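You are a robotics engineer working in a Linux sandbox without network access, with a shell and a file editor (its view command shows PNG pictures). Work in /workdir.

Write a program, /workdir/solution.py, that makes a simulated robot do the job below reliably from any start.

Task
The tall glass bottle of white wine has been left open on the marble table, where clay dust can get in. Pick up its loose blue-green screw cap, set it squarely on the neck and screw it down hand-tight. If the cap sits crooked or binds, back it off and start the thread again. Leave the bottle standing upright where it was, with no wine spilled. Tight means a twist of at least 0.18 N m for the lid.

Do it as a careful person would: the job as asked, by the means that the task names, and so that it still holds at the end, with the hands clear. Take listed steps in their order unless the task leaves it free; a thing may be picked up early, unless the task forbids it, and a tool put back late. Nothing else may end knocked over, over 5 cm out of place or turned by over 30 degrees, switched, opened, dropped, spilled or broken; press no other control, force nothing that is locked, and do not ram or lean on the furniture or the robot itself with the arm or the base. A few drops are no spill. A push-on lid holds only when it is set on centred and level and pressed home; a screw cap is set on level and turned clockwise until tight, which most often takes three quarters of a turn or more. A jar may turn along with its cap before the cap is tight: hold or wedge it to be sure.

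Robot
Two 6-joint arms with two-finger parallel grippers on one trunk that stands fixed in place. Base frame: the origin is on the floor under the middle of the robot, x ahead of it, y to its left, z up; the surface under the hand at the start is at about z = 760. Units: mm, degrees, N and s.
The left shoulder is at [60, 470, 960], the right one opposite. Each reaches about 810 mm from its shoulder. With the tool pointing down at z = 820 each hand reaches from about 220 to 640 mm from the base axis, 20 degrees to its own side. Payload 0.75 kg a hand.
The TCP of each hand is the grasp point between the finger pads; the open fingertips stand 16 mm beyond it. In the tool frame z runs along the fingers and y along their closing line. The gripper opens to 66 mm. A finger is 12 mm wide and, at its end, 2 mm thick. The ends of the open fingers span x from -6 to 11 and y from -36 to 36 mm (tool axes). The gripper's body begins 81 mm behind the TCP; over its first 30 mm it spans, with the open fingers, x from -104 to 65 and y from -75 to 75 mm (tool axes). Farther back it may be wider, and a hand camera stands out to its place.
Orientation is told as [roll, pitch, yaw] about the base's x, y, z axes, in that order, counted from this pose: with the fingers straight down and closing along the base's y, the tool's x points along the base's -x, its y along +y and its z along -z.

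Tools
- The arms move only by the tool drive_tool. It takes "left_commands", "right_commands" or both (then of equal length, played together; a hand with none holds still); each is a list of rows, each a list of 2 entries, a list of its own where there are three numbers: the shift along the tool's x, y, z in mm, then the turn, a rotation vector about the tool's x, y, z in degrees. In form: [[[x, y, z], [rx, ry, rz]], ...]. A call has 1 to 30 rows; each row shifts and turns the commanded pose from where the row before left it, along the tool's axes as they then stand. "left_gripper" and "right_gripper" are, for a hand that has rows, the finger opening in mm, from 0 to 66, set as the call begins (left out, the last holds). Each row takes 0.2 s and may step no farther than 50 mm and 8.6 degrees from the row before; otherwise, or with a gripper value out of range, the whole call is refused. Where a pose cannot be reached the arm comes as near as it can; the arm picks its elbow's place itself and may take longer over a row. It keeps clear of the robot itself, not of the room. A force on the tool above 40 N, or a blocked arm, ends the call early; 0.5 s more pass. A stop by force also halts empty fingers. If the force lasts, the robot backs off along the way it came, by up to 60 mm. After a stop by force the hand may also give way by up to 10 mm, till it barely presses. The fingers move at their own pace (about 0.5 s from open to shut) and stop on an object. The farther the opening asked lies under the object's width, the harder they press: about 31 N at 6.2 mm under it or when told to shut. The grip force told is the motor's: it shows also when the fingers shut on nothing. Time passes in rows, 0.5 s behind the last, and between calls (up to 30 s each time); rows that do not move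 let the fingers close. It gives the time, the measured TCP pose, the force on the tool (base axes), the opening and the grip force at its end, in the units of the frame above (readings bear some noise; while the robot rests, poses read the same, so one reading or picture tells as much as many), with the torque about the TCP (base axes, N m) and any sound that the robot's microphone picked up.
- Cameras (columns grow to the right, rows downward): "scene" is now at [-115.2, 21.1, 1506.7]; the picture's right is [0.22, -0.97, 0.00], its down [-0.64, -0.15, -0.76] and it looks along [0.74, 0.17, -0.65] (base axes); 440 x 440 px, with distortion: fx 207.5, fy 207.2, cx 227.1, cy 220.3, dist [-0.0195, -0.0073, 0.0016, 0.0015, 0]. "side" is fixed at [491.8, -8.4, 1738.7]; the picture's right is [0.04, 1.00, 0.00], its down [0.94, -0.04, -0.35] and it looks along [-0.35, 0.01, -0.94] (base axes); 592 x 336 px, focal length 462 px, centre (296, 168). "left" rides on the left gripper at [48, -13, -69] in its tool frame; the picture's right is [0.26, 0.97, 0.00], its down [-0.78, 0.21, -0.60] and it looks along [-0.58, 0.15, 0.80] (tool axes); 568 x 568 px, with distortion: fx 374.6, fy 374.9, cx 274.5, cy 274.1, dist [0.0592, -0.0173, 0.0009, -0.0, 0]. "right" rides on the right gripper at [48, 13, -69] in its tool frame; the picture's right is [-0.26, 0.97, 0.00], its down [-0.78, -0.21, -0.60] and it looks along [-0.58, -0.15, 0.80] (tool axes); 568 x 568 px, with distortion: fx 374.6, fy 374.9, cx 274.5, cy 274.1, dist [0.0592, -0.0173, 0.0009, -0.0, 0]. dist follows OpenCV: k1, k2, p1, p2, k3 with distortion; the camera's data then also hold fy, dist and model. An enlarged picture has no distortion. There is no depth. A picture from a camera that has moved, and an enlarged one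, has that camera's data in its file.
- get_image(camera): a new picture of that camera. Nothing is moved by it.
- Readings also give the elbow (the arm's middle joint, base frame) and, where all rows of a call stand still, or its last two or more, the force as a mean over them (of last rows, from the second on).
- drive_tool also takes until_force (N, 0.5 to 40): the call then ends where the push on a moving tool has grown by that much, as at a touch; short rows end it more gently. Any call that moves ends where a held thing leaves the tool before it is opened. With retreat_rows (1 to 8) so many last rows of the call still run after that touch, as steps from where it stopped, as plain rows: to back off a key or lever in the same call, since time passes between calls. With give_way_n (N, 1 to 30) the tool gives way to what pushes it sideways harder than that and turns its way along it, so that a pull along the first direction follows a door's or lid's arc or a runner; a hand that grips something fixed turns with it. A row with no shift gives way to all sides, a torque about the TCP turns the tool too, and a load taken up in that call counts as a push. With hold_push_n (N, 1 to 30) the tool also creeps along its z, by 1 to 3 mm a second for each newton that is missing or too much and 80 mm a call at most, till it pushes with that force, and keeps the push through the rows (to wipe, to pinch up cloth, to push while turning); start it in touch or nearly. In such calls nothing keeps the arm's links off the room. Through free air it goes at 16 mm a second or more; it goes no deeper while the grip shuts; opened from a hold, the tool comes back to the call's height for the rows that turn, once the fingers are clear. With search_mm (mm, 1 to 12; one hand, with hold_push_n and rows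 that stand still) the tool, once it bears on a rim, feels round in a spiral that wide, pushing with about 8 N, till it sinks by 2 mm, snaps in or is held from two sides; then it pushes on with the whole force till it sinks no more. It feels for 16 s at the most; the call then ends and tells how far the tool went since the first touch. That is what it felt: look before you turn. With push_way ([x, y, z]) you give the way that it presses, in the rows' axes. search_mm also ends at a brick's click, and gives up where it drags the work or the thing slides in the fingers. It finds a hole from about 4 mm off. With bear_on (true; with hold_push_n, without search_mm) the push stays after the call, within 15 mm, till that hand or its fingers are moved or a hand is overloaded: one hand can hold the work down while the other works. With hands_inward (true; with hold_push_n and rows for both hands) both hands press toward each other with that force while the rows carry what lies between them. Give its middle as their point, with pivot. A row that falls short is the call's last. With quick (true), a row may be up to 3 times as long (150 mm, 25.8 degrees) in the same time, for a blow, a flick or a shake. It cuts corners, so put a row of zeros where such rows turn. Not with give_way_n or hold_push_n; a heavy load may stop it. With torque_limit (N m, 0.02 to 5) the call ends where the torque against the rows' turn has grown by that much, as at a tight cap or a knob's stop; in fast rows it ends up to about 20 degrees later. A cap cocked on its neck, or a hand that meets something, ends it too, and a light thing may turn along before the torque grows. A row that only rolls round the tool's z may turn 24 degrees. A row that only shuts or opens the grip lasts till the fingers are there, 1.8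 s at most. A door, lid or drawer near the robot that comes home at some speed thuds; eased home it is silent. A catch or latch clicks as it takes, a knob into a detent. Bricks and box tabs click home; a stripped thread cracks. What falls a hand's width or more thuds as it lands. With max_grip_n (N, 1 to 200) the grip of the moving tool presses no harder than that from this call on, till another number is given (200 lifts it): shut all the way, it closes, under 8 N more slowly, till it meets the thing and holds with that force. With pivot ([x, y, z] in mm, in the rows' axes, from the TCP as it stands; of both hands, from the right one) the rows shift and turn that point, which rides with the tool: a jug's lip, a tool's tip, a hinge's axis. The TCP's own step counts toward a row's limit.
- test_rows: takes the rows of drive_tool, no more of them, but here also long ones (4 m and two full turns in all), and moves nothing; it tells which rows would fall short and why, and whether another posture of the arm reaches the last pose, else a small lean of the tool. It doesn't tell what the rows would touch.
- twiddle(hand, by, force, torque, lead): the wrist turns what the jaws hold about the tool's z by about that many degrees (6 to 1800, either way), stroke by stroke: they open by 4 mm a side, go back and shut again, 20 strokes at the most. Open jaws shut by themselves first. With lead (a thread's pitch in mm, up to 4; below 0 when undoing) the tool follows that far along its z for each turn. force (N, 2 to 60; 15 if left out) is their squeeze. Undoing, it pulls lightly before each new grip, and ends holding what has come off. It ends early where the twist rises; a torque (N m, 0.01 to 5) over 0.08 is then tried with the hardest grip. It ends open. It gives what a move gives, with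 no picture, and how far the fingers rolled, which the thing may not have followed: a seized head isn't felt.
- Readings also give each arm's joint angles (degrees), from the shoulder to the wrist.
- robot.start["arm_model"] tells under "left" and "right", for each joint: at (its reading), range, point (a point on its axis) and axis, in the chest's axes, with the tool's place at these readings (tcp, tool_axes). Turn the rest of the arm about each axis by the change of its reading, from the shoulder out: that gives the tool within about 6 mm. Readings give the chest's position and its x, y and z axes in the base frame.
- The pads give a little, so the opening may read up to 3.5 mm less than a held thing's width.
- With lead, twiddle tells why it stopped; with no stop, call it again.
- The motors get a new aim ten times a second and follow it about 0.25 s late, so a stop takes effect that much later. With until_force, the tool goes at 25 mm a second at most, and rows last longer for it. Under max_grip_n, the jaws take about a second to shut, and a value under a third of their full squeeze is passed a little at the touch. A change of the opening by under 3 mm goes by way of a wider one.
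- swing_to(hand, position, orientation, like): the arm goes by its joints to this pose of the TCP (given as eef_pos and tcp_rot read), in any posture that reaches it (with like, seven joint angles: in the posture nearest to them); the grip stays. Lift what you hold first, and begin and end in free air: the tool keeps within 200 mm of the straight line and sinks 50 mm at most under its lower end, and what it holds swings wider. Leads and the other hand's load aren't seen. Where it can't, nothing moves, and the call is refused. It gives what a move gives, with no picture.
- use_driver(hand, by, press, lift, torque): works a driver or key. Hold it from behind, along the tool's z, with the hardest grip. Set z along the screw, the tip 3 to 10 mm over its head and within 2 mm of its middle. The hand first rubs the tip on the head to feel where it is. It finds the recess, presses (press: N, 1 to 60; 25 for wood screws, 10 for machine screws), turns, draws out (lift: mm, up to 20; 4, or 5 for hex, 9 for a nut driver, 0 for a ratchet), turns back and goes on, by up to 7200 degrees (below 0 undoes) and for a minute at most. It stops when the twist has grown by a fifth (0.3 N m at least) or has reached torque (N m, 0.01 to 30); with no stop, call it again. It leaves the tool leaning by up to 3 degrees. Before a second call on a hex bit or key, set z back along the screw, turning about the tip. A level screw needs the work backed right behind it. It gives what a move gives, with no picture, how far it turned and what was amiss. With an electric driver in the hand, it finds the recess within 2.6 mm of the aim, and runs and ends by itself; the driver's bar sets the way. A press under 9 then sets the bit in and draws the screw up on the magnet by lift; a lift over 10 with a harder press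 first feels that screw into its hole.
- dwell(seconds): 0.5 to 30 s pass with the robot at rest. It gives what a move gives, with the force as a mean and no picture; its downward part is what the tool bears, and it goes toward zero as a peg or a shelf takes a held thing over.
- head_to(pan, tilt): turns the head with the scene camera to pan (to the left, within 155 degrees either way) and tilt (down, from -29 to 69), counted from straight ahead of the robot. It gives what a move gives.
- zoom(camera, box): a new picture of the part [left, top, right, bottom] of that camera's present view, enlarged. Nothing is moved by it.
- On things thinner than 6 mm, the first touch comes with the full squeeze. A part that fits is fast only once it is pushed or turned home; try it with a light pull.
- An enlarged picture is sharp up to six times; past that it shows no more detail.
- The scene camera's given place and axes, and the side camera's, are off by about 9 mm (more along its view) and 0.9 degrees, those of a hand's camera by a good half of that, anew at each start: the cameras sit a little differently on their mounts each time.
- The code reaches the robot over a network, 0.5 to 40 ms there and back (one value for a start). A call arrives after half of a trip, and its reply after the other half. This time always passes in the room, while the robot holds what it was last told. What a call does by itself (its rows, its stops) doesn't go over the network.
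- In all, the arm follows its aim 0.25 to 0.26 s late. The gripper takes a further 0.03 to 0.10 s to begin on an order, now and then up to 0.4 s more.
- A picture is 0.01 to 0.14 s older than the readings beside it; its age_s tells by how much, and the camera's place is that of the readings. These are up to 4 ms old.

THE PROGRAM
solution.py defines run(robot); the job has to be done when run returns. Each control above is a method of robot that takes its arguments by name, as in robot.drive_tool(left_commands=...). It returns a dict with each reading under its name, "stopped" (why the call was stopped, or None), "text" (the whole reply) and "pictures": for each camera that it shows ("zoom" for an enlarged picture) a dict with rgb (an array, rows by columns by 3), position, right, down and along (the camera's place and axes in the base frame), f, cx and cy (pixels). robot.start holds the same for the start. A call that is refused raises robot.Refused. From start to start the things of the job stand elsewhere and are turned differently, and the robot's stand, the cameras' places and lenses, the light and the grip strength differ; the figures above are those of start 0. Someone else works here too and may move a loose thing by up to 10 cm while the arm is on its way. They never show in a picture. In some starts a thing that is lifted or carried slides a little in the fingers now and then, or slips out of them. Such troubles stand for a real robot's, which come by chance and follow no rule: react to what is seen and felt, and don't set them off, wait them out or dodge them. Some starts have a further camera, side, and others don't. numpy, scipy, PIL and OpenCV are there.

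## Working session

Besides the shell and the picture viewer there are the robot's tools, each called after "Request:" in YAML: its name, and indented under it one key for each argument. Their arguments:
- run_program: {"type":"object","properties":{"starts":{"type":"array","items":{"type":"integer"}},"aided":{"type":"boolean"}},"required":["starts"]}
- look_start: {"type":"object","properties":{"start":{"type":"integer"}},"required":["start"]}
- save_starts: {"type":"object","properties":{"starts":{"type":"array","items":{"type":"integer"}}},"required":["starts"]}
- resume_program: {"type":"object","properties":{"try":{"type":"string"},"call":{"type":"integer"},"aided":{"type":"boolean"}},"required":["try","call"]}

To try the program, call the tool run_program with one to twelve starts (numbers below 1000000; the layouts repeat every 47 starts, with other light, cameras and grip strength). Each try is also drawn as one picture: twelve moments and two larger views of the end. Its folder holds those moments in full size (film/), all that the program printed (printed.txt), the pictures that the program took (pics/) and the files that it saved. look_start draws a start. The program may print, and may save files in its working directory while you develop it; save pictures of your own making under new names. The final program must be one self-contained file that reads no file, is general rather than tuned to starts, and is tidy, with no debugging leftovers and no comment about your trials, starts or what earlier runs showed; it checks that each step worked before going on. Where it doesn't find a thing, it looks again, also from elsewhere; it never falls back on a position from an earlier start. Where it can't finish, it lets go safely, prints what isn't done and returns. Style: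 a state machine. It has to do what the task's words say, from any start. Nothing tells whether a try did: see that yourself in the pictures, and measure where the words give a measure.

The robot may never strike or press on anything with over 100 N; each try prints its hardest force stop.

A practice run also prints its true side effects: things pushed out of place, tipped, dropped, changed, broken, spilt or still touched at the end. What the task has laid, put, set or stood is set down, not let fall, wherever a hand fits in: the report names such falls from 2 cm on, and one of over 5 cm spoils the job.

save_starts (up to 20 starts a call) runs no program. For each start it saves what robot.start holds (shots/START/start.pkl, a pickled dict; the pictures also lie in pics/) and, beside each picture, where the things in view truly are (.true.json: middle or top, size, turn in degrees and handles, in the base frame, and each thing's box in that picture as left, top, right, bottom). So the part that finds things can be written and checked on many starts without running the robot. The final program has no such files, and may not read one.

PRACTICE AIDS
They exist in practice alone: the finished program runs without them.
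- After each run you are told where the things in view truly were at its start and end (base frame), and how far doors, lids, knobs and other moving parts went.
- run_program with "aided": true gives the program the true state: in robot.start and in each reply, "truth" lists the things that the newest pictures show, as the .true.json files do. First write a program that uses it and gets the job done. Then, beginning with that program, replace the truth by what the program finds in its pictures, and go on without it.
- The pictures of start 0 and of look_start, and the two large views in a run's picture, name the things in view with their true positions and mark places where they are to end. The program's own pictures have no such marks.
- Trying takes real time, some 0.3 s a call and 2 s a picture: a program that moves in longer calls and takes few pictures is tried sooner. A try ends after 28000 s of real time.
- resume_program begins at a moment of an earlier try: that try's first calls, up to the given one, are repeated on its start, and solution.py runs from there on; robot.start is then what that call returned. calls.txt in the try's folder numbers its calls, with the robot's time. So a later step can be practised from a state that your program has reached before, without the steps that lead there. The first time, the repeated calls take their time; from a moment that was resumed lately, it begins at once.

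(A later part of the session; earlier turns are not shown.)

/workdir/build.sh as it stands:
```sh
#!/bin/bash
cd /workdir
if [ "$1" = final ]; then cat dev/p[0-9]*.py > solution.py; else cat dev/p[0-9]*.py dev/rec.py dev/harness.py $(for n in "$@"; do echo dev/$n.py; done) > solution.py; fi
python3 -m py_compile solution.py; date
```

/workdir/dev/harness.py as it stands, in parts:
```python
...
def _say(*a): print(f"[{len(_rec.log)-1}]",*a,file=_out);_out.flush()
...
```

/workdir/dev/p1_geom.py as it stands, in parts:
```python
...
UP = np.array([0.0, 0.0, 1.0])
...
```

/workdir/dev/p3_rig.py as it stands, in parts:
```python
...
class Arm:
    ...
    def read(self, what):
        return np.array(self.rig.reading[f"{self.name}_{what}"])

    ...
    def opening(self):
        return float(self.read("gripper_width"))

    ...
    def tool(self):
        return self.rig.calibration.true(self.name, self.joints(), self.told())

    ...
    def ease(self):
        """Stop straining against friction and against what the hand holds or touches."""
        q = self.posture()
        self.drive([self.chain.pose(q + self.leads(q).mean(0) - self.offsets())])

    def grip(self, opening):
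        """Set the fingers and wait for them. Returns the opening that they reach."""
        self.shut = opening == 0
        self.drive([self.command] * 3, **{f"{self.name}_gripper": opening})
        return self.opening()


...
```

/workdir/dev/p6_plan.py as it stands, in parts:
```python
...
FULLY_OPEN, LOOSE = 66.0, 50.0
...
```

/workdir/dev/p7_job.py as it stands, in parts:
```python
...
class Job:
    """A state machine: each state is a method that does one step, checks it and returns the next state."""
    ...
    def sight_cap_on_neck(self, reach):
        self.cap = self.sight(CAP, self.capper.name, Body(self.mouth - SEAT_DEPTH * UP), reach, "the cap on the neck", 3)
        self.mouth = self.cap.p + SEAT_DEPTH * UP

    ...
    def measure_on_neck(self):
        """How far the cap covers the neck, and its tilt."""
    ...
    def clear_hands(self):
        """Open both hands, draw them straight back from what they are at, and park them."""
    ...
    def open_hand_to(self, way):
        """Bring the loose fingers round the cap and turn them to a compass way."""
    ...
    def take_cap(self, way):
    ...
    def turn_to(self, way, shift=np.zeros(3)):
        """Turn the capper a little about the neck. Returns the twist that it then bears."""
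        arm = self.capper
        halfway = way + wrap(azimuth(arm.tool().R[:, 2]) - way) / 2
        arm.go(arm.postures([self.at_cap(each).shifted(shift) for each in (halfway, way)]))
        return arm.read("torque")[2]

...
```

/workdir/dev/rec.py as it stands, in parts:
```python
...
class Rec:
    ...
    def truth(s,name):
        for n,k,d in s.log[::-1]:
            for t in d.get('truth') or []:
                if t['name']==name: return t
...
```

```bash
cd /workdir && grep -ho "sound[^\\n]\{0,60\}" runs/02[56]*/calls.txt | sort | uniq -c | head -3; cat > dev/g1.py <<'EOF'

def _screw(self):
    arm,(first,last)=self.capper,self.plan.stroke
    ways=np.linspace(first,last,8)
    self.open_hand_to(first);self.sight_cap_on_neck(8)
    start,idle=self.mouth,[self.turn_to(w) for w in ways[1:]]
    self.sight_cap_on_neck(8);drift,self.mouth=self.mouth-start,start
    for press in (3,3,3,3,3,3,6,9,12,16):
        self.take_cap(first);z=arm.tool().p[2];o=[];rel=lambda:(_rec.truth('lid')['yaw'],_rec.truth('white wine bottle')['yaw'])
        for way,fr,share in zip(ways[1:5 if press>3 else 9],idle,np.linspace(0,1,8)[1:]):
            t=self.turn_to(way,share*drift-press*UP)-fr
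            o.append(f"T{t:.2f} dz{arm.tool().p[2]-z:.1f} F{arm.read('contact_force')[2]:.0f} w{arm.opening()} c{rel()[0]:.0f} b{rel()[1]:.0f}")
        arm.ease();arm.grip(LOOSE)
        try: m=np.round(self.measure_on_neck(),1)
        except Trouble as e: m=e
        _say('PRESS',press,m,' | '.join(o[-4:]))
    self.tight=True;self.clear_hands()
Job.screw=_screw
EOF
./build.sh g1
```

```text
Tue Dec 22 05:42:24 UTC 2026
```

Request:
run_program:
  starts: [146,99]
  aided: true

```text
start 146: the program ran to its end; ended at 249 s after 288 calls; force stops 0; side effects: none; picture: runs/027_start146/film.png
truly, at the start (base frame, mm): white wine bottle middle [242.0, 344.0, 908.0], turned 106.0 degrees; glaze jar lid middle [361.0, 460.0, 844.0], turned -45.0 degrees; stirring stick middle [466.0, 353.0, 853.0], turned -132.0 degrees; glaze brush middle [454.0, 354.0, 854.0], turned -129.0 degrees; glaze jar middle [361.0, 460.0, 804.0], turned -45.0 degrees; round paintbrush middle [389.0, 623.0, 827.0], turned -140.0 degrees; round-end wooden modelling tool middle [399.0, 627.0, 832.0], turned -114.0 degrees; wedge-end wooden modelling tool middle [406.0, 638.0, 837.0], turned -138.0 degrees; slant-end wooden modelling tool middle [383.0, 673.0, 847.0], turned -105.0 degrees; pointed wooden modelling tool middle [358.0, 661.0, 842.0], turned -108.0 degrees; pointed wooden modelling tool middle [369.0, 664.0, 833.0], turned -128.0 degrees; mop paintbrush middle [298.0, 692.0, 829.0], turned -117.0 degrees; round paintbrush middle [236.0, 705.0, 847.0], turned -103.0 degrees; detail paintbrush middle [299.0, 711.0, 849.0], turned -80.0 degrees; brush beaker middle [474.0, 375.0, 808.0], turned -135.0 degrees; flat paintbrush middle [300.0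, 702.0, 834.0], turned -118.0 degrees
truly, at the end (base frame, mm): white wine bottle middle [241.0, 339.0, 908.0], turned -30.0 degrees; lid middle [241.0, 339.0, 1048.0], turned 54.0 degrees; stirring stick middle [466.0, 353.0, 853.0], turned -132.0 degrees; glaze brush middle [454.0, 354.0, 854.0], turned -129.0 degrees; glaze jar lid middle [361.0, 460.0, 844.0], turned -45.0 degrees; brush beaker middle [474.0, 375.0, 808.0], turned -135.0 degrees; glaze jar middle [361.0, 460.0, 804.0], turned -45.0 degrees; banding wheel top middle [636.0, 226.0, 817.0], turned to 0.0 degrees (shut 0.0, open 360.0); round paintbrush middle [389.0, 623.0, 827.0], turned -140.0 degrees; round-end wooden modelling tool middle [399.0, 627.0, 832.0], turned -114.0 degrees; banding wheel middle [636.0, 226.0, 781.0], turned -135.0 degrees; wedge-end wooden modelling tool middle [406.0, 638.0, 837.0], turned -138.0 degrees; tapered wooden rib middle [659.0, 365.0, 772.0], turned -118.0 degrees; bamboo box middle [660.0, 371.0, 776.0], turned -123.0 degrees; rounded wooden rib middle [662.0, 369.0, 767.0], turned -127.0 degrees
truly, parts that move: banding wheel top turns from 0 (shut) to 360 (open) degrees: 0 at the start, 0 to 0 on the way, 0 at the end

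start 99: the program ran to its end; ended at 233 s after 258 calls; force stops 0; side effects: wine bottle was pushed out of place; picture: runs/027_start99/film.png
truly, at the start (base frame, mm): white wine bottle middle [242.0, 344.0, 908.0], turned 106.0 degrees; glaze jar lid middle [361.0, 460.0, 844.0], turned -45.0 degrees; stirring stick middle [466.0, 353.0, 853.0], turned -132.0 degrees; glaze brush middle [454.0, 354.0, 854.0], turned -129.0 degrees; glaze jar middle [361.0, 460.0, 804.0], turned -45.0 degrees; brush beaker middle [474.0, 375.0, 808.0], turned -135.0 degrees; round paintbrush middle [389.0, 623.0, 827.0], turned -140.0 degrees; round-end wooden modelling tool middle [399.0, 627.0, 832.0], turned -114.0 degrees; wedge-end wooden modelling tool middle [406.0, 638.0, 837.0], turned -138.0 degrees; pointed wooden modelling tool middle [358.0, 661.0, 842.0], turned -108.0 degrees; slant-end wooden modelling tool middle [383.0, 673.0, 847.0], turned -105.0 degrees; pointed wooden modelling tool middle [369.0, 664.0, 833.0], turned -128.0 degrees; lid middle [311.0, 212.0, 772.0], turned -135.0 degrees; bisque tile middle [233.0, 544.0, 764.0], turned -131.0 degrees; mop paintbrush middle [298.0, 692.0, 829.0], turned -117.0 degrees; detail paintbrush middle [299.0, 711.0, 849.0], turned -80.0 degrees
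truly, at the end (base frame, mm): white wine bottle middle [248.0, 316.0, 908.0], turned -46.0 degrees; lid middle [248.0, 316.0, 1048.0], turned 30.0 degrees; stirring stick middle [466.0, 353.0, 853.0], turned -132.0 degrees; glaze brush middle [454.0, 354.0, 854.0], turned -129.0 degrees; glaze jar lid middle [361.0, 460.0, 844.0], turned -45.0 degrees; brush beaker middle [474.0, 375.0, 808.0], turned -135.0 degrees; glaze jar middle [361.0, 460.0, 804.0], turned -45.0 degrees; banding wheel top middle [636.0, 226.0, 817.0], turned to 0.0 degrees (shut 0.0, open 360.0); round paintbrush middle [389.0, 623.0, 827.0], turned -140.0 degrees; round-end wooden modelling tool middle [399.0, 627.0, 832.0], turned -114.0 degrees; banding wheel middle [636.0, 226.0, 781.0], turned -135.0 degrees; wedge-end wooden modelling tool middle [406.0, 638.0, 837.0], turned -138.0 degrees; tapered wooden rib middle [659.0, 365.0, 772.0], turned -118.0 degrees; bamboo box middle [660.0, 371.0, 776.0], turned -123.0 degrees
truly, parts that move: banding wheel top turns from 0 (shut) to 360 (open) degrees: 0 at the start, 0 to 0 on the way, 0 at the end; calliper wing nut turns from 0 (shut) to 180 (open) degrees: 0 at the start, 0 to 0 on the way, 0 at the end
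```

```bash
cd /workdir && for s in 146 99; do echo $s; grep PRESS runs/027_start$s/diag.txt | tail -7 | sed 's/0\././g'; done
```

```text
146
[201] PRESS 3 [19.6  .3] T-.01 dz.1 F-1 w31.5 c-93 b104 | T.00 dz.0 F1 w31.5 c-100 b104 | T-.02 dz-.1 F2 w31.5 c-107 b104 | T-.04 dz-.0 F2 w31.5 c-115 b104
[216] PRESS 3 [2.   1.9] T-.02 dz-.0 F-1 w31.9 c-145 b103 | T.02 dz-.2 F0 w31.9 c-152 b103 | T.04 dz-.2 F-0 w31.9 c-160 b103 | T.08 dz-.1 F1 w31.9 c-167 b96
[231] PRESS 3 [2.2  1.9] T.11 dz-.1 F0 w31.6 c165 b80 | T.18 dz-.1 F1 w31.6 c158 b74 | T.13 dz.2 F1 w31.6 c151 b67 | T.20 dz.3 F1 w31.6 c144 b60
[242] PRESS 6 [2.4  1.3] T.08 dz-.2 F2 w32.1 c137 b54 | T.09 dz-.3 F3 w32.1 c130 b46 | T.18 dz-.6 F5 w32.1 c123 b39 | T.17 dz-1.3 F2 w32.1 c120 b36
[258] PRESS 9 [2.4  1.1] T.12 dz-.4 F4 w32.2 c114 b30 | T.13 dz-.7 F6 w32.2 c107 b23 | T.12 dz-.8 F5 w32.2 c100 b16 | T.03 dz-.8 F6 w32.2 c93 b9
[271] PRESS 12 [2.2  1.4] T.10 dz-3.0 F6 w31.7 c87 b3 | T.11 dz-4.5 F1 w31.5 c82 b-2 | T.07 dz-6.8 F1 w3.1 c77 b-7 | T.04 dz-6.8 F2 w3.1 c70 b-14
[283] PRESS 16 [28.4  1.3] T.01 dz-7.5 F4 w3.1 c67 b-17 | T.11 dz-7.9 F4 w29.7 c62 b-22 | T.18 dz-9.0 F3 w29.2 c59 b-25 | T.24 dz-9.1 F3 w29.1 c54 b-29
99
[171] PRESS 3 [19.6  .6] T-.03 dz-.4 F-0 w31.7 c-96 b100 | T.03 dz-.3 F0 w31.7 c-103 b100 | T.00 dz-.0 F1 w31.7 c-111 b100 | T.02 dz-.0 F0 w31.7 c-118 b100
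[187] PRESS 3 [2.2  1.6] T.02 dz-.1 F1 w31.7 c-147 b96 | T.05 dz-.0 F1 w31.7 c-154 b96 | T-.01 dz.3 F-0 w31.7 c-161 b96 | T.05 dz.1 F-0 w31.7 c-169 b95
[202] PRESS 3 [2.4  1. ] T.11 dz.4 F0 w31.5 c163 b75 | T.06 dz.4 F0 w31.5 c155 b67 | T.06 dz.5 F1 w31.5 c148 b60 | T.03 dz.5 F-0 w31.5 c141 b53
[215] PRESS 6 [2.4  1.3] T.09 dz-.0 F4 w31.9 c135 b47 | T.16 dz.1 F4 w31.9 c128 b40 | T.13 dz.0 F4 w31.9 c121 b32 | T.09 dz.2 F4 w31.9 c113 b25
[228] PRESS 9 [2.6  1.1] T.16 dz-.5 F4 w31.9 c107 b19 | T.19 dz-.5 F5 w31.9 c100 b18 | T.26 dz-.3 F5 w31.9 c93 b12 | T.24 dz-.2 F7 w31.9 c86 b6
[240] PRESS 12 [2.6  1.1] T.08 dz-.3 F8 w31.6 c80 b0 | T.10 dz-.4 F8 w31.6 c72 b-7 | T.27 dz-.3 F8 w31.6 c65 b-13 | T.13 dz-.4 F12 w31.6 c58 b-18
[253] PRESS 16 [2.6  1.1] T.08 dz-.5 F14 w31.2 c52 b-24 | T.10 dz-.5 F11 w31.2 c45 b-31 | T.11 dz-.4 F13 w31.2 c38 b-39 | T.02 dz-.7 F17 w31.3 c31 b-46
```

```bash
cd /workdir && ls && cat build.sh && wc -l dev/*.py && ls tries 2>/dev/null | tail -5
```

```text
__pycache__
build.sh
dev
out
pics
runs
shots
solution.py
start0
tools
#!/bin/bash
cd /workdir
if [ "$1" = final ]; then cat dev/p[0-9]*.py > solution.py; else cat dev/p[0-9]*.py dev/rec.py dev/harness.py $(for n in "$@"; do echo dev/$n.py; done) > solution.py; fi
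python3 -m py_compile solution.py; date
   106 dev/c1.py
   112 dev/c2.py
    34 dev/e1.py
    15 dev/e10.py
    24 dev/e11.py
    26 dev/e12.py
    22 dev/e13.py
    17 dev/e2.py
    16 dev/e3.py
    30 dev/e4.py
    24 dev/e5.py
    24 dev/e6.py
    11 dev/e7.py
    21 dev/e8.py
    15 dev/e9.py
    23 dev/f1.py
    18 dev/g1.py
    31 dev/harness.py
    68 dev/lib0.py
   202 dev/p1_geom.py
   156 dev/p2_calib.py
   225 dev/p3_rig.py
    81 dev/p4_things.py
   183 dev/p5_vision.py
   220 dev/p6_plan.py
   529 dev/p7_job.py
    26 dev/rec.py
     9 dev/x_common.py
  2268 total
```

```bash
cd /workdir && cat dev/p7_job.py
```

```text
# ---------------------------------------------------------------- the job

# Hand poses high over the table: bearing and distance from the shoulder, height, the fingers' way, lean and roll.
LOOKOUTS = [(54, 360, 1150, 44, 10, 0), (32, 340, 1130, 59, 25, 0), (44, 390, 1128, 54, 45, 0), (60, 330, 1130, 14, 35, 0),
            (34, 310, 1160, 4, 5, 0), (42, 360, 1140, 39, 22, 30), (24, 380, 1135, 29, 40, -20)]
PARKED = LOOKOUTS[-1]
WORK_AREA = np.array([(200, 420, TABLE), (200, -420, TABLE), (560, 0, TABLE + BOTTLE_HEIGHT)])
HEAD_TILT = 48
TIGHT_TWIST, FIRM_TWIST = 0.3, 0.2
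MOST_TURN = 620
MOST_VISITS = 12


class Moved(Trouble):
    """The bottle or the cap is no longer where it was seen."""


class Job:
    """A state machine: each state is a method that does one step, checks it and returns the next state."""

    def __init__(self, robot):
        self.robot, self.rig = robot, Rig(robot)
        self.planner = Planner(self.rig.chains)
        self.bottle = self.cap = self.plan = self.capper = self.helper = None
        self.held = None      # the cap in the capper's tool frame, while that carries it
        self.neck = None      # the mouth where the helper's camera places it
        self.mouth = None     # the mouth where the capper has to aim
        self.free_places = []
        self.on_neck = self.tight = False
        self.misses = 0

    def run(self):
        state, visits = self.survey, Counter()
        while state:
            visits[state] += 1
            if visits[state] > MOST_VISITS:
                state = self.give_up
            try:
                state = state()
            except (Trouble, self.robot.Refused) as trouble:
                print(f"{state.__name__}: {trouble}")
                state = self.recover

    # ------------------------------------------------------------ states

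    def survey(self):
        """Look round the table with both hands, to learn how the arms and cameras truly stand."""
        rig, views = self.rig, []
        rig.turn_head(0, HEAD_TILT)
        for lookout in LOOKOUTS:
            rig.drive({arm: arm.aims([self.lookout_posture(arm, lookout)], 35)[0] for arm in rig.arms.values()})
            views += [rig.look(hand) for hand in HANDS]
        for hand, arm in rig.arms.items():
            rig.calibration.fit_fingers([view for view in views if view.camera == hand], arm.told(), arm.opening())
        rig.calibration.fit(views + [rig.zoom("scene", (560, y, 830), 310) for y in (150, -150)])
        return self.find

    def find(self):
        """Find the bottle and the cap, with the head first and then with the hands from several places."""
        bottle = cap = None
        for view in self.search_views(*self.rig.arms.values()):
            bottle = bottle or self.find_bottle(view)
            cap = cap or self.find_cap(view) or (bottle and self.find_cap_on(bottle, view.camera))
            if bottle and cap:
                self.bottle, self.cap = bottle, cap
                self.on_neck = cap.p[2] > TABLE + BOTTLE_HEIGHT / 2
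                self.free_places.append((bottle if self.on_neck else cap).p)
                return self.come_to_cap if self.on_neck else self.approach
        raise Trouble("the cap is not to be seen" if bottle else "no standing bottle is to be seen")

    def approach(self):
        plan, pose = self.planner.choose(self.cap.middle, self.bottle.p)
        self.adopt(plan)
        self.move(self.capper, backed_off(pose, PICK_RUN_UP))
        return self.pick

    def pick(self):
        """Close in on the cap by the hand's own camera, take it and lift it."""
        arm, cap = self.capper, self.cap
        axes = leaning(azimuth(arm.tool().R[:, 2]), self.plan.lean)
        for distance, reach in ((30, 25), (0, 10)):
            cap = self.sight(CAP_ON_TABLE, arm.name, cap, reach, "the cap on the table")
            goal = backed_off(pick_pose(cap.middle, axes), distance)
            if np.linalg.norm(goal.p - arm.tool().p) > 8:
                arm.line(goal.shifted(2 * UP), 10)
            arm.settle(goal, 1.5 + distance / 20, 1.5 + distance / 20)
        self.held = cap.seen_from(arm.tool())
        if not 2 * CAP_RADIUS - 6 < arm.grip(0) < 2 * CAP_RADIUS + 3:
            self.held = None
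            raise Trouble("the fingers did not close on the cap")
        arm.line(goal.shifted(25 * UP))
        arm.line(backed_off(goal, PICK_RUN_UP).shifted(15 * UP))
        return self.carry

    def carry(self):
        """Bring the cap over the neck."""
        self.check_held()
        plan, _ = self.planner.choose(self.cap.middle, self.bottle.p, self.plan)
        if plan.grasp != self.plan.grasp:
            return self.set_down
        self.adopt(plan)
        self.move(self.capper, self.over_neck(HOVER))
        return self.watch

    def come_to_cap(self):
        """Bring the empty capper over a cap that already sits on the neck."""
        plans = self.planner.plans(self.bottle.p)
        if not plans:
            raise Trouble("no hand reaches the neck")
        self.adopt(plans[0])
        self.move(self.capper, self.at_cap(np.mean(self.plan.stroke)).shifted(60 * UP))
        self.capper.line(self.capper.tool().shifted(-15 * UP))
        self.sight_cap_on_neck(24)
        return self.watch

    def watch(self):
        """Bring the helper's camera to the neck."""
        self.move(self.helper, self.planner.watching_pose(self.plan, self.bottle.p))
        if self.on_neck:
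            cap = self.sight(CAP_ON_NECK, self.helper.name, Body(self.bottle.p - SEAT_DEPTH * UP), 24, "the cap on the neck", 3)
            self.neck = Body(cap.p + SEAT_DEPTH * UP)
            return self.hold
        self.neck = self.sight(NECK, self.helper.name, self.bottle, 24, "the neck")
        self.mouth = (self.bottle.p + self.neck.p) / 2
        return self.align

    def align(self):
        """Level the cap and bring it over the middle of the mouth, by both hands' cameras."""
        arm = self.capper
        dither = 0.8 * np.sqrt(max(self.misses - 1, 0)) * heading(137.5 * self.misses)
        for _ in range(8):
            offset, axis = self.measure_carried()
            if angle_between(self.held.axis, leaning(0, self.plan.lean)[2]) > 14:
                print("the cap has turned in the fingers")
                return self.set_down
            if offset[2] < 14 and np.hypot(*(offset - dither)[:2]) < 1.0 and angle_between(axis, UP) < 2:
                break
            goal = self.over_neck(18 if offset[2] > 30 else 9).shifted(dither)
            if np.linalg.norm(goal.p - arm.tool().p) > 8:
                arm.line(goal.shifted(2 * UP), 10)
            arm.settle(goal, 0.5, 2.5)
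        self.mouth = self.mouth + dither
        return self.seat

    def seat(self):
        """Lower the cap onto the thread and let it settle there."""
        arm = self.capper
        self.lower(arm, self.over_neck(-SEAT_DEPTH), 0)
        depth, _ = self.measure_on_neck()
        if depth < SEAT_DEPTH - 4:
            print("the cap did not go down on the neck")
            return self.lift_off
        self.mouth = arm.tool().outer(self.held.p) + depth * UP
        arm.ease()
        arm.grip(FULLY_OPEN)
        self.held, self.on_neck = None, True
        arm.line(backed_off(arm.tool(), 25))
        return self.hold

    def hold(self):
        """See that the cap sits squarely, and take the neck with the helper."""
        depth, tilt = self.measure_on_neck()
        if depth < SEAT_DEPTH - 1.5 or tilt > 5:
            print("the cap sits crooked")
            return self.back_off
        self.hold_neck()
        return self.screw

    def screw(self):
        """Turn the cap clockwise, stroke by stroke, until it twice refuses to go on."""
        arm, (first, last) = self.capper, self.plan.stroke
        ways = np.linspace(first, last, round((first - last) / 7) + 1)
        self.open_hand_to(first)
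        self.sight_cap_on_neck(8)
        start, idle = self.mouth, [self.turn_to(way) for way in ways[1:]]
        self.sight_cap_on_neck(8)
        drift, self.mouth = self.mouth - start, start
        turned, stops = 0.0, 0
        while stops < 2:
            if turned > MOST_TURN:
                print("the thread has not caught")
                return self.back_off
            self.take_cap(first)
            angle, stopped = self.stroke(ways, np.array(idle), drift)
            arm.ease()
            arm.grip(LOOSE)
            turned += angle
            stops = (stops + 1 if angle < 32 else 1) if stopped else 0
        self.tight = True
        return self.inspect

    def inspect(self):
        """Let go of the bottle and see that the cap stopped at the foot of the thread."""
        self.capper.grip(FULLY_OPEN)
        self.capper.line(backed_off(self.capper.tool(), 25))
        self.release_neck()
        depth, tilt = self.measure_on_neck()
        if depth < TIGHT_DEPTH - 0.7 or tilt > 5:
            print("the cap binds")
            self.tight = False
            return self.back_off
        return self.finish

    def back_off(self):
        """Unscrew a cap that sits crooked or binds, until it lifts off."""
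        arm, (first, last) = self.capper, self.plan.stroke
        for _ in range(10):
            self.hold_neck()
            self.take_cap(last)
            for way in np.linspace(last, first, 8)[1:]:
                self.turn_to(way)
            rest = arm.tool()
            for rise in (5, 10, 15):
                arm.correct(rest.shifted(rise * UP), 0, 0)
            if arm.tool().p[2] - rest.p[2] > 8 and arm.grips():
                self.held, self.on_neck = self.cap.seen_from(rest), False
                return self.lift_off
            arm.ease()
            arm.grip(LOOSE)
        raise Trouble("the cap does not come off")

    def lift_off(self):
        self.misses += 1
        self.lift_clear(14)
        return self.align

    def set_down(self):
        """Put the carried cap back on the table, to take it anew."""
        self.put_cap_down()
        return self.recover

    def recover(self):
        """Get both hands clear of the bottle and look again."""
        self.planner.failed += [self.plan] * bool(self.plan)
        if not (self.held and self.capper.grips()):
            self.clear_hands()
            return self.find
        self.lift_clear(HOVER)
        self.park(self.helper)
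        self.park(self.capper)
        self.bottle = next(filter(None, map(self.find_bottle, self.search_views(self.helper))), None) or self.bottle
        return self.carry

    def finish(self):
        self.clear_hands()
        bottle = self.find_bottle(self.rig.zoom("scene", WORK_AREA, 40))
        if not (bottle and self.find_cap_on(bottle, "scene")):
            raise Trouble("the capped bottle is not to be seen standing")
        print("done: the cap is screwed down tight and the bottle stands upright")

    def give_up(self):
        for step in (self.put_cap_down, self.clear_hands):
            try:
                step()
            except (Trouble, self.robot.Refused) as trouble:
                print(trouble)
        print("not done: " + ("the last look at the bottle failed" if self.tight else
                              "the cap is not screwed down tight" if self.on_neck else "the cap is not on the bottle"))

    # ------------------------------------------------------------ looking

    def search_views(self, *arms):
        rig = self.rig
        yield rig.zoom("scene", WORK_AREA, 40)
        for pan in (35, -35, 0):
            rig.turn_head(pan, HEAD_TILT)
            yield rig.zoom("scene", WORK_AREA @ rot(-pan * UP), 40)
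        for lookout in LOOKOUTS[:3] + [PARKED]:
            for arm in arms:
                arm.swing([self.lookout_posture(arm, lookout)])
                yield rig.look(arm.name)

    def close_look_at_bottle(self, camera, guess):
        view = self.rig.zoom(camera, [guess.p, guess.p - BOTTLE_HEIGHT * UP], 55)
        return locate(BOTTLE, view, guess, 14, 0.5, 3), view

    def find_bottle(self, view):
        found = (self.close_look_at_bottle(view.camera, guess) for guess in bottle_places(view)[:3] if guess.match > 0.24)
        return next((bottle for bottle, look in found if bottle.match > GOOD_MATCH and holds_wine(bottle, look)), None)

    def find_cap(self, view):
        found = (locate(CAP_ON_TABLE, self.rig.zoom(view.camera, guess.middle, 45), guess, 10, 1, 3)
                 for guess in cap_places(view)[:3])
        return next((cap for cap in found if cap.match > GOOD_MATCH), None)

    def find_cap_on(self, bottle, camera):
        cap = locate(CAP, self.rig.zoom(camera, bottle.p, 45), Body(bottle.p - SEAT_DEPTH * UP), 14, 4)
        return cap if cap.match > GOOD_MATCH else None

    def sight(self, shape, camera, guess, reach, name, tilt=1.0):
        """Find a thing close to where it is expected."""
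        points = shape.outline(guess, self.rig.lens(camera).pose.p)[0]
        body = locate(shape, self.rig.zoom(camera, points, reach + 3), guess, reach, tilt)
        if body.match < GOOD_MATCH or np.linalg.norm(body.p - guess.p) > 1.6 * reach:
            raise Moved(f"{name} is not where it was")
        return body

    def check_bottle(self):
        """Raise if the head sees the bottle in another place. An arm that hides it is no reason to stop."""
        bottle, _ = self.close_look_at_bottle("scene", self.bottle)
        if bottle.match < GOOD_MATCH:
            bottle = self.find_bottle(self.rig.zoom("scene", WORK_AREA, 40)) or self.bottle
        if np.hypot(*(bottle.p - self.bottle.p)[:2]) > 14:
            self.bottle = bottle
            raise Moved("the bottle has been moved")

    def check_held(self):
        """See how the cap lies in the fingers."""
        arm = self.capper
        if not arm.grips():
            raise Moved("the cap has slipped out")
        view = self.rig.look(arm.name)
        cap = locate(CAP, view, self.held.carried_by(arm.tool()), 12, 12)
        if cap.match > GOOD_MATCH:
            self.held = cap.seen_from(arm.tool())

    def sight_cap_on_neck(self, reach):
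        self.cap = self.sight(CAP, self.capper.name, Body(self.mouth - SEAT_DEPTH * UP), reach, "the cap on the neck", 3)
        self.mouth = self.cap.p + SEAT_DEPTH * UP

    def side_look(self, shape, expected, reach):
        """The helper's view of the neck, and in it the cap, which is expected at an offset from the mouth."""
        view = self.rig.zoom(self.helper.name, [self.neck.p - 44 * UP, self.neck.p + expected.p + CAP_HEIGHT * UP], 8 + reach)
        cap = locate(shape, view, Body(self.neck.p + expected.p, expected.axis), reach, 6)
        if cap.match < FAIR_MATCH:
            raise Moved("the cap is not at the neck")
        return view, cap

    def measure_carried(self):
        """The carried cap's offset from the mouth and its axis. Brings `held` and `mouth` up to date."""
        arm = self.capper
        if not arm.grips():
            raise Moved("the cap has slipped out")
        cap = self.held.carried_by(arm.tool())
        view = self.rig.zoom(arm.name, [cap.p + CAP_HEIGHT * UP, cap.p - 25 * UP], 24)
        cap = locate(CAP, view, cap, 10, 10)
        if cap.match < FAIR_MATCH:
            raise Moved("the cap is not to be seen in the fingers")
        expected = cap.p - self.mouth
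        side, seen = self.side_look(CAP, Body(expected, cap.axis), 22 if expected[2] > 30 else 8)
        self.neck = locate(NECK, side, self.neck, 8, 0.8, 4)
        if self.neck.match < GOOD_MATCH:
            raise Moved("the neck is not where it was")
        offset, axis, sight = seen.p - self.neck.p, seen.axis, self.neck.p - side.pose.p
        offsets = [(offset, sight, (0.3, 0.4, 0.0045 * np.linalg.norm(sight)))]
        if offset[2] < 26:
            neck = locate(NECK, view, Body(cap.p - offset), 3, 0.8, 0.5)
            if neck.match > 0.3:
                offsets.append((cap.p - neck.p, neck.p - view.pose.p, (0.55, 20, 20)))
        offset = fused(offsets)
        axis = unit(fused([(axis, sight * [1, 1, 0], (0.7, 1, 2.5)), (cap.axis, (cap.p - view.pose.p) * [1, 1, 0], (0.7, 1, 2.5))]))
        self.held, self.mouth = Body(cap.p, axis).seen_from(arm.tool()), cap.p - offset
        return offset, axis

    def measure_on_neck(self):
        """How far the cap covers the neck, and its tilt."""
        view, cap = self.side_look(CAP_ON_NECK, Body(-0.6 * SEAT_DEPTH * UP), 13)
        depth = depth_on_neck(cap, view)
        if depth is None:
            raise Moved("the neck is not under the cap")
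        if depth > SEAT_DEPTH - 3:
            self.neck = Body(cap.p + depth * UP)
        return depth, cap.tilt

    # ------------------------------------------------------------ moving

    def adopt(self, plan):
        self.plan, self.capper, self.helper = plan, self.rig.arms[plan.capper], self.rig.arms[plan.helper]
        self.mouth = self.bottle.p
        self.park(self.helper)

    @staticmethod
    def lookout_posture(arm, lookout):
        bearing, distance, height, way, lean, roll = lookout
        inward = -np.sign(arm.chain.shoulder[1])
        place = np.r_[(arm.chain.shoulder + distance * heading(inward * bearing))[:2], height]
        return max(arm.chain.solutions(Pose(place, leaning(inward * way, lean) @ rot([0, 0, -inward * roll]))), key=lambda q: q[4])

    def over_neck(self, height):
        """The carrying pose over the mouth, from as far outside as the arm can, so that the helper sees the cap."""
        def spare_reach(way):
            return min(self.capper.chain.spare_reach(turning_pose(self.bottle.p + HOVER * UP, way, self.plan.lean)), 38)

        way = max(np.linspace(*self.plan.stroke, 6)[::1 if self.capper.name == "right" else -1], key=spare_reach)
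        held = self.held if height < HOVER else Body(self.held.p, leaning(0, self.plan.lean)[2])
        return carrying_pose(held, self.mouth + height * UP, way, self.plan.lean)

    def at_cap(self, way):
        return turning_pose(self.mouth + (CAP_HEIGHT / 2 - SEAT_DEPTH) * UP, way, self.plan.lean)

    def route(self, arm, goal):
        other = next(each for each in self.rig.arms.values() if each is not arm)
        shape = np.r_[hand_points(arm.opening()), HELD_CAP[:len(HELD_CAP) * arm.grips()]]
        obstacle = arm_points(other.chain, other.posture(), hand_points(other.opening()))
        return self.planner.route(arm.name, arm.posture(), goal, shape, self.bottle.p, obstacle)

    def move(self, arm, pose):
        """Go to a pose round the bottle, with a look at the bottle after each leg of the way."""
        goal, loaded = self.planner.posture(arm.name, pose, 3), arm.grips()
        if goal is None:
            raise Trouble(f"the {arm.name} arm cannot reach {np.round(pose.p)}")
        for corner in self.route(arm, goal):
            start = arm.posture()
            legs = int(np.linalg.norm(arm.chain.pose(corner).p - arm.tool().p) / 130) + 1
            for leg in np.linspace(start, corner, legs + 1)[1:]:
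                arm.swing([leg])
                if loaded and not arm.grips():
                    raise Moved("the cap has slipped out")
                self.check_bottle()

    def park(self, arm):
        goal = self.lookout_posture(arm, PARKED)
        if np.abs(goal - arm.posture()).max() > 6:
            arm.swing(self.route(arm, goal) if self.bottle else [goal])

    def clear_hands(self):
        """Open both hands, draw them straight back from what they are at, and park them."""
        self.held = None
        arms = (self.capper, self.helper) if self.plan else self.rig.arms.values()
        for arm in arms:
            if arm.opening() < FULLY_OPEN - 3:
                arm.ease()
                arm.grip(FULLY_OPEN)
            tool = arm.tool()
            near = tool.p[2] < TABLE + 70 or (self.bottle and np.linalg.norm(tool.p - self.bottle.p + 25 * UP) < 80)
            for clear in (backed_off(tool, 70), backed_off(tool, 25).shifted(50 * UP), tool.shifted(60 * UP)) * bool(near):
                if self.planner.posture(arm.name, clear, 3) is not None:
                    arm.line(clear)
                    break
        for arm in arms:
            self.park(arm)

    @staticmethod
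    def lower(arm, goal, beyond):
        """Feel down toward a pose, in small steps that keep the hand over it, until something bears the hand."""
        for height in np.arange(arm.tool().p[2] - goal.p[2], -beyond - 13, -2.5)[1:]:
            arm.correct(goal.shifted(height * UP), 0, np.array([0.5, 0, 0, 0.5, 0.5, 0.5]))
            if arm.tool().p[2] - goal.p[2] - height > 8:
                break

    def lift_clear(self, height):
        """If the carried cap is at the neck, lift it straight up to a height over the mouth."""
        tool = self.capper.tool()
        offset = tool.outer(self.held.p) - self.mouth
        if np.hypot(*offset[:2]) < 30 and offset[2] < height:
            self.capper.line(tool.shifted((height - offset[2]) * UP), 6)
        self.release_neck()

    def put_cap_down(self):
        if not (self.held and self.capper.grips()):
            return
        self.lift_clear(HOVER)
        self.park(self.helper)
        arm = self.capper
        places = [np.r_[place[:2], TABLE] for place in self.free_places]
        picks = [(*self.planner.pick(*self.plan.grasp, place + CAP_HEIGHT / 2 * UP, self.bottle.p), place) for place in places]
        pose, _, place = max(picks, key=lambda pick: pick[1], default=(None, 0, None))
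        if pose is None:
            raise Trouble("no free place to put the cap down")
        pose = Pose(place + CAP_HEIGHT / 2 * UP - pose.R @ self.held.middle, pose.R)
        self.move(arm, pose.shifted(60 * UP))
        arm.line(pose.shifted(20 * UP))
        self.lower(arm, pose, 12)
        arm.ease()
        arm.grip(FULLY_OPEN)
        self.held = None

    def hold_neck(self):
        arm = self.helper
        if not self.plan.hold or arm.grips():
            return
        cap = Body(self.neck.p - SEAT_DEPTH * UP)
        arm.line(backed_off(holding_pose(self.neck.p, *self.plan.hold), 28))
        cap = self.sight(CAP_ON_NECK, arm.name, cap, 10, "the cap on the neck", 3)
        goal = holding_pose(cap.p + SEAT_DEPTH * UP, *self.plan.hold)
        arm.line(goal, 10)
        arm.settle(goal, 1.0, 3)
        arm.ease()
        if not 21 < arm.grip(0) < 34:
            raise Trouble("the fingers did not close on the neck")

    def release_neck(self):
        arm = self.helper
        if arm.shut:
            arm.ease()
            arm.grip(FULLY_OPEN)
            arm.line(backed_off(arm.tool(), HOLD_RUN_UP))

    def open_hand_to(self, way):
        """Bring the loose fingers round the cap and turn them to a compass way."""
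        arm, now = self.capper, azimuth(self.capper.tool().R[:, 2])
        if np.linalg.norm(arm.tool().p - self.at_cap(now).p) > 8:
            arm.line(self.at_cap(now), 10)
        if arm.opening() > LOOSE + 5:
            arm.grip(LOOSE)
        arm.go(arm.postures([self.at_cap(now + turn) for turn in np.linspace(0, wrap(way - now), 9)[1:]]), learn=0.5)
        arm.settle(self.at_cap(way), 1.5, 2)

    def take_cap(self, way):
        arm = self.capper
        self.open_hand_to(way)
        self.sight_cap_on_neck(8)
        arm.settle(self.at_cap(way), 1.0, 2)
        arm.ease()
        if not 2 * CAP_RADIUS - 6 < arm.grip(0) < 2 * CAP_RADIUS + 3:
            raise Trouble("the fingers did not close on the cap")

    def turn_to(self, way, shift=np.zeros(3)):
        """Turn the capper a little about the neck. Returns the twist that it then bears."""
        arm = self.capper
        halfway = way + wrap(azimuth(arm.tool().R[:, 2]) - way) / 2
        arm.go(arm.postures([self.at_cap(each).shifted(shift) for each in (halfway, way)]))
        return arm.read("torque")[2]

    def stroke(self, ways, idle, drift):
        """One clockwise stroke. Returns its angle and whether the cap resisted. An unheld bottle is pressed down."""
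        arm, width, twists = self.capper, self.capper.opening(), []
        press = 3 if self.plan.hold else 20
        for way, friction, share in zip(ways[1:], idle, np.linspace(0, 1, len(ways))[1:]):
            twists.append(self.turn_to(way, share * drift - press * UP) - friction)
            if twists[-1] > TIGHT_TWIST or sum(twists[-3:]) > 3 * FIRM_TWIST + 0.06 or arm.opening() < width - 1.5:
                return ways[0] - way, True
        return ways[0] - ways[-1], False


def run(robot):
    Job(robot).run()
```

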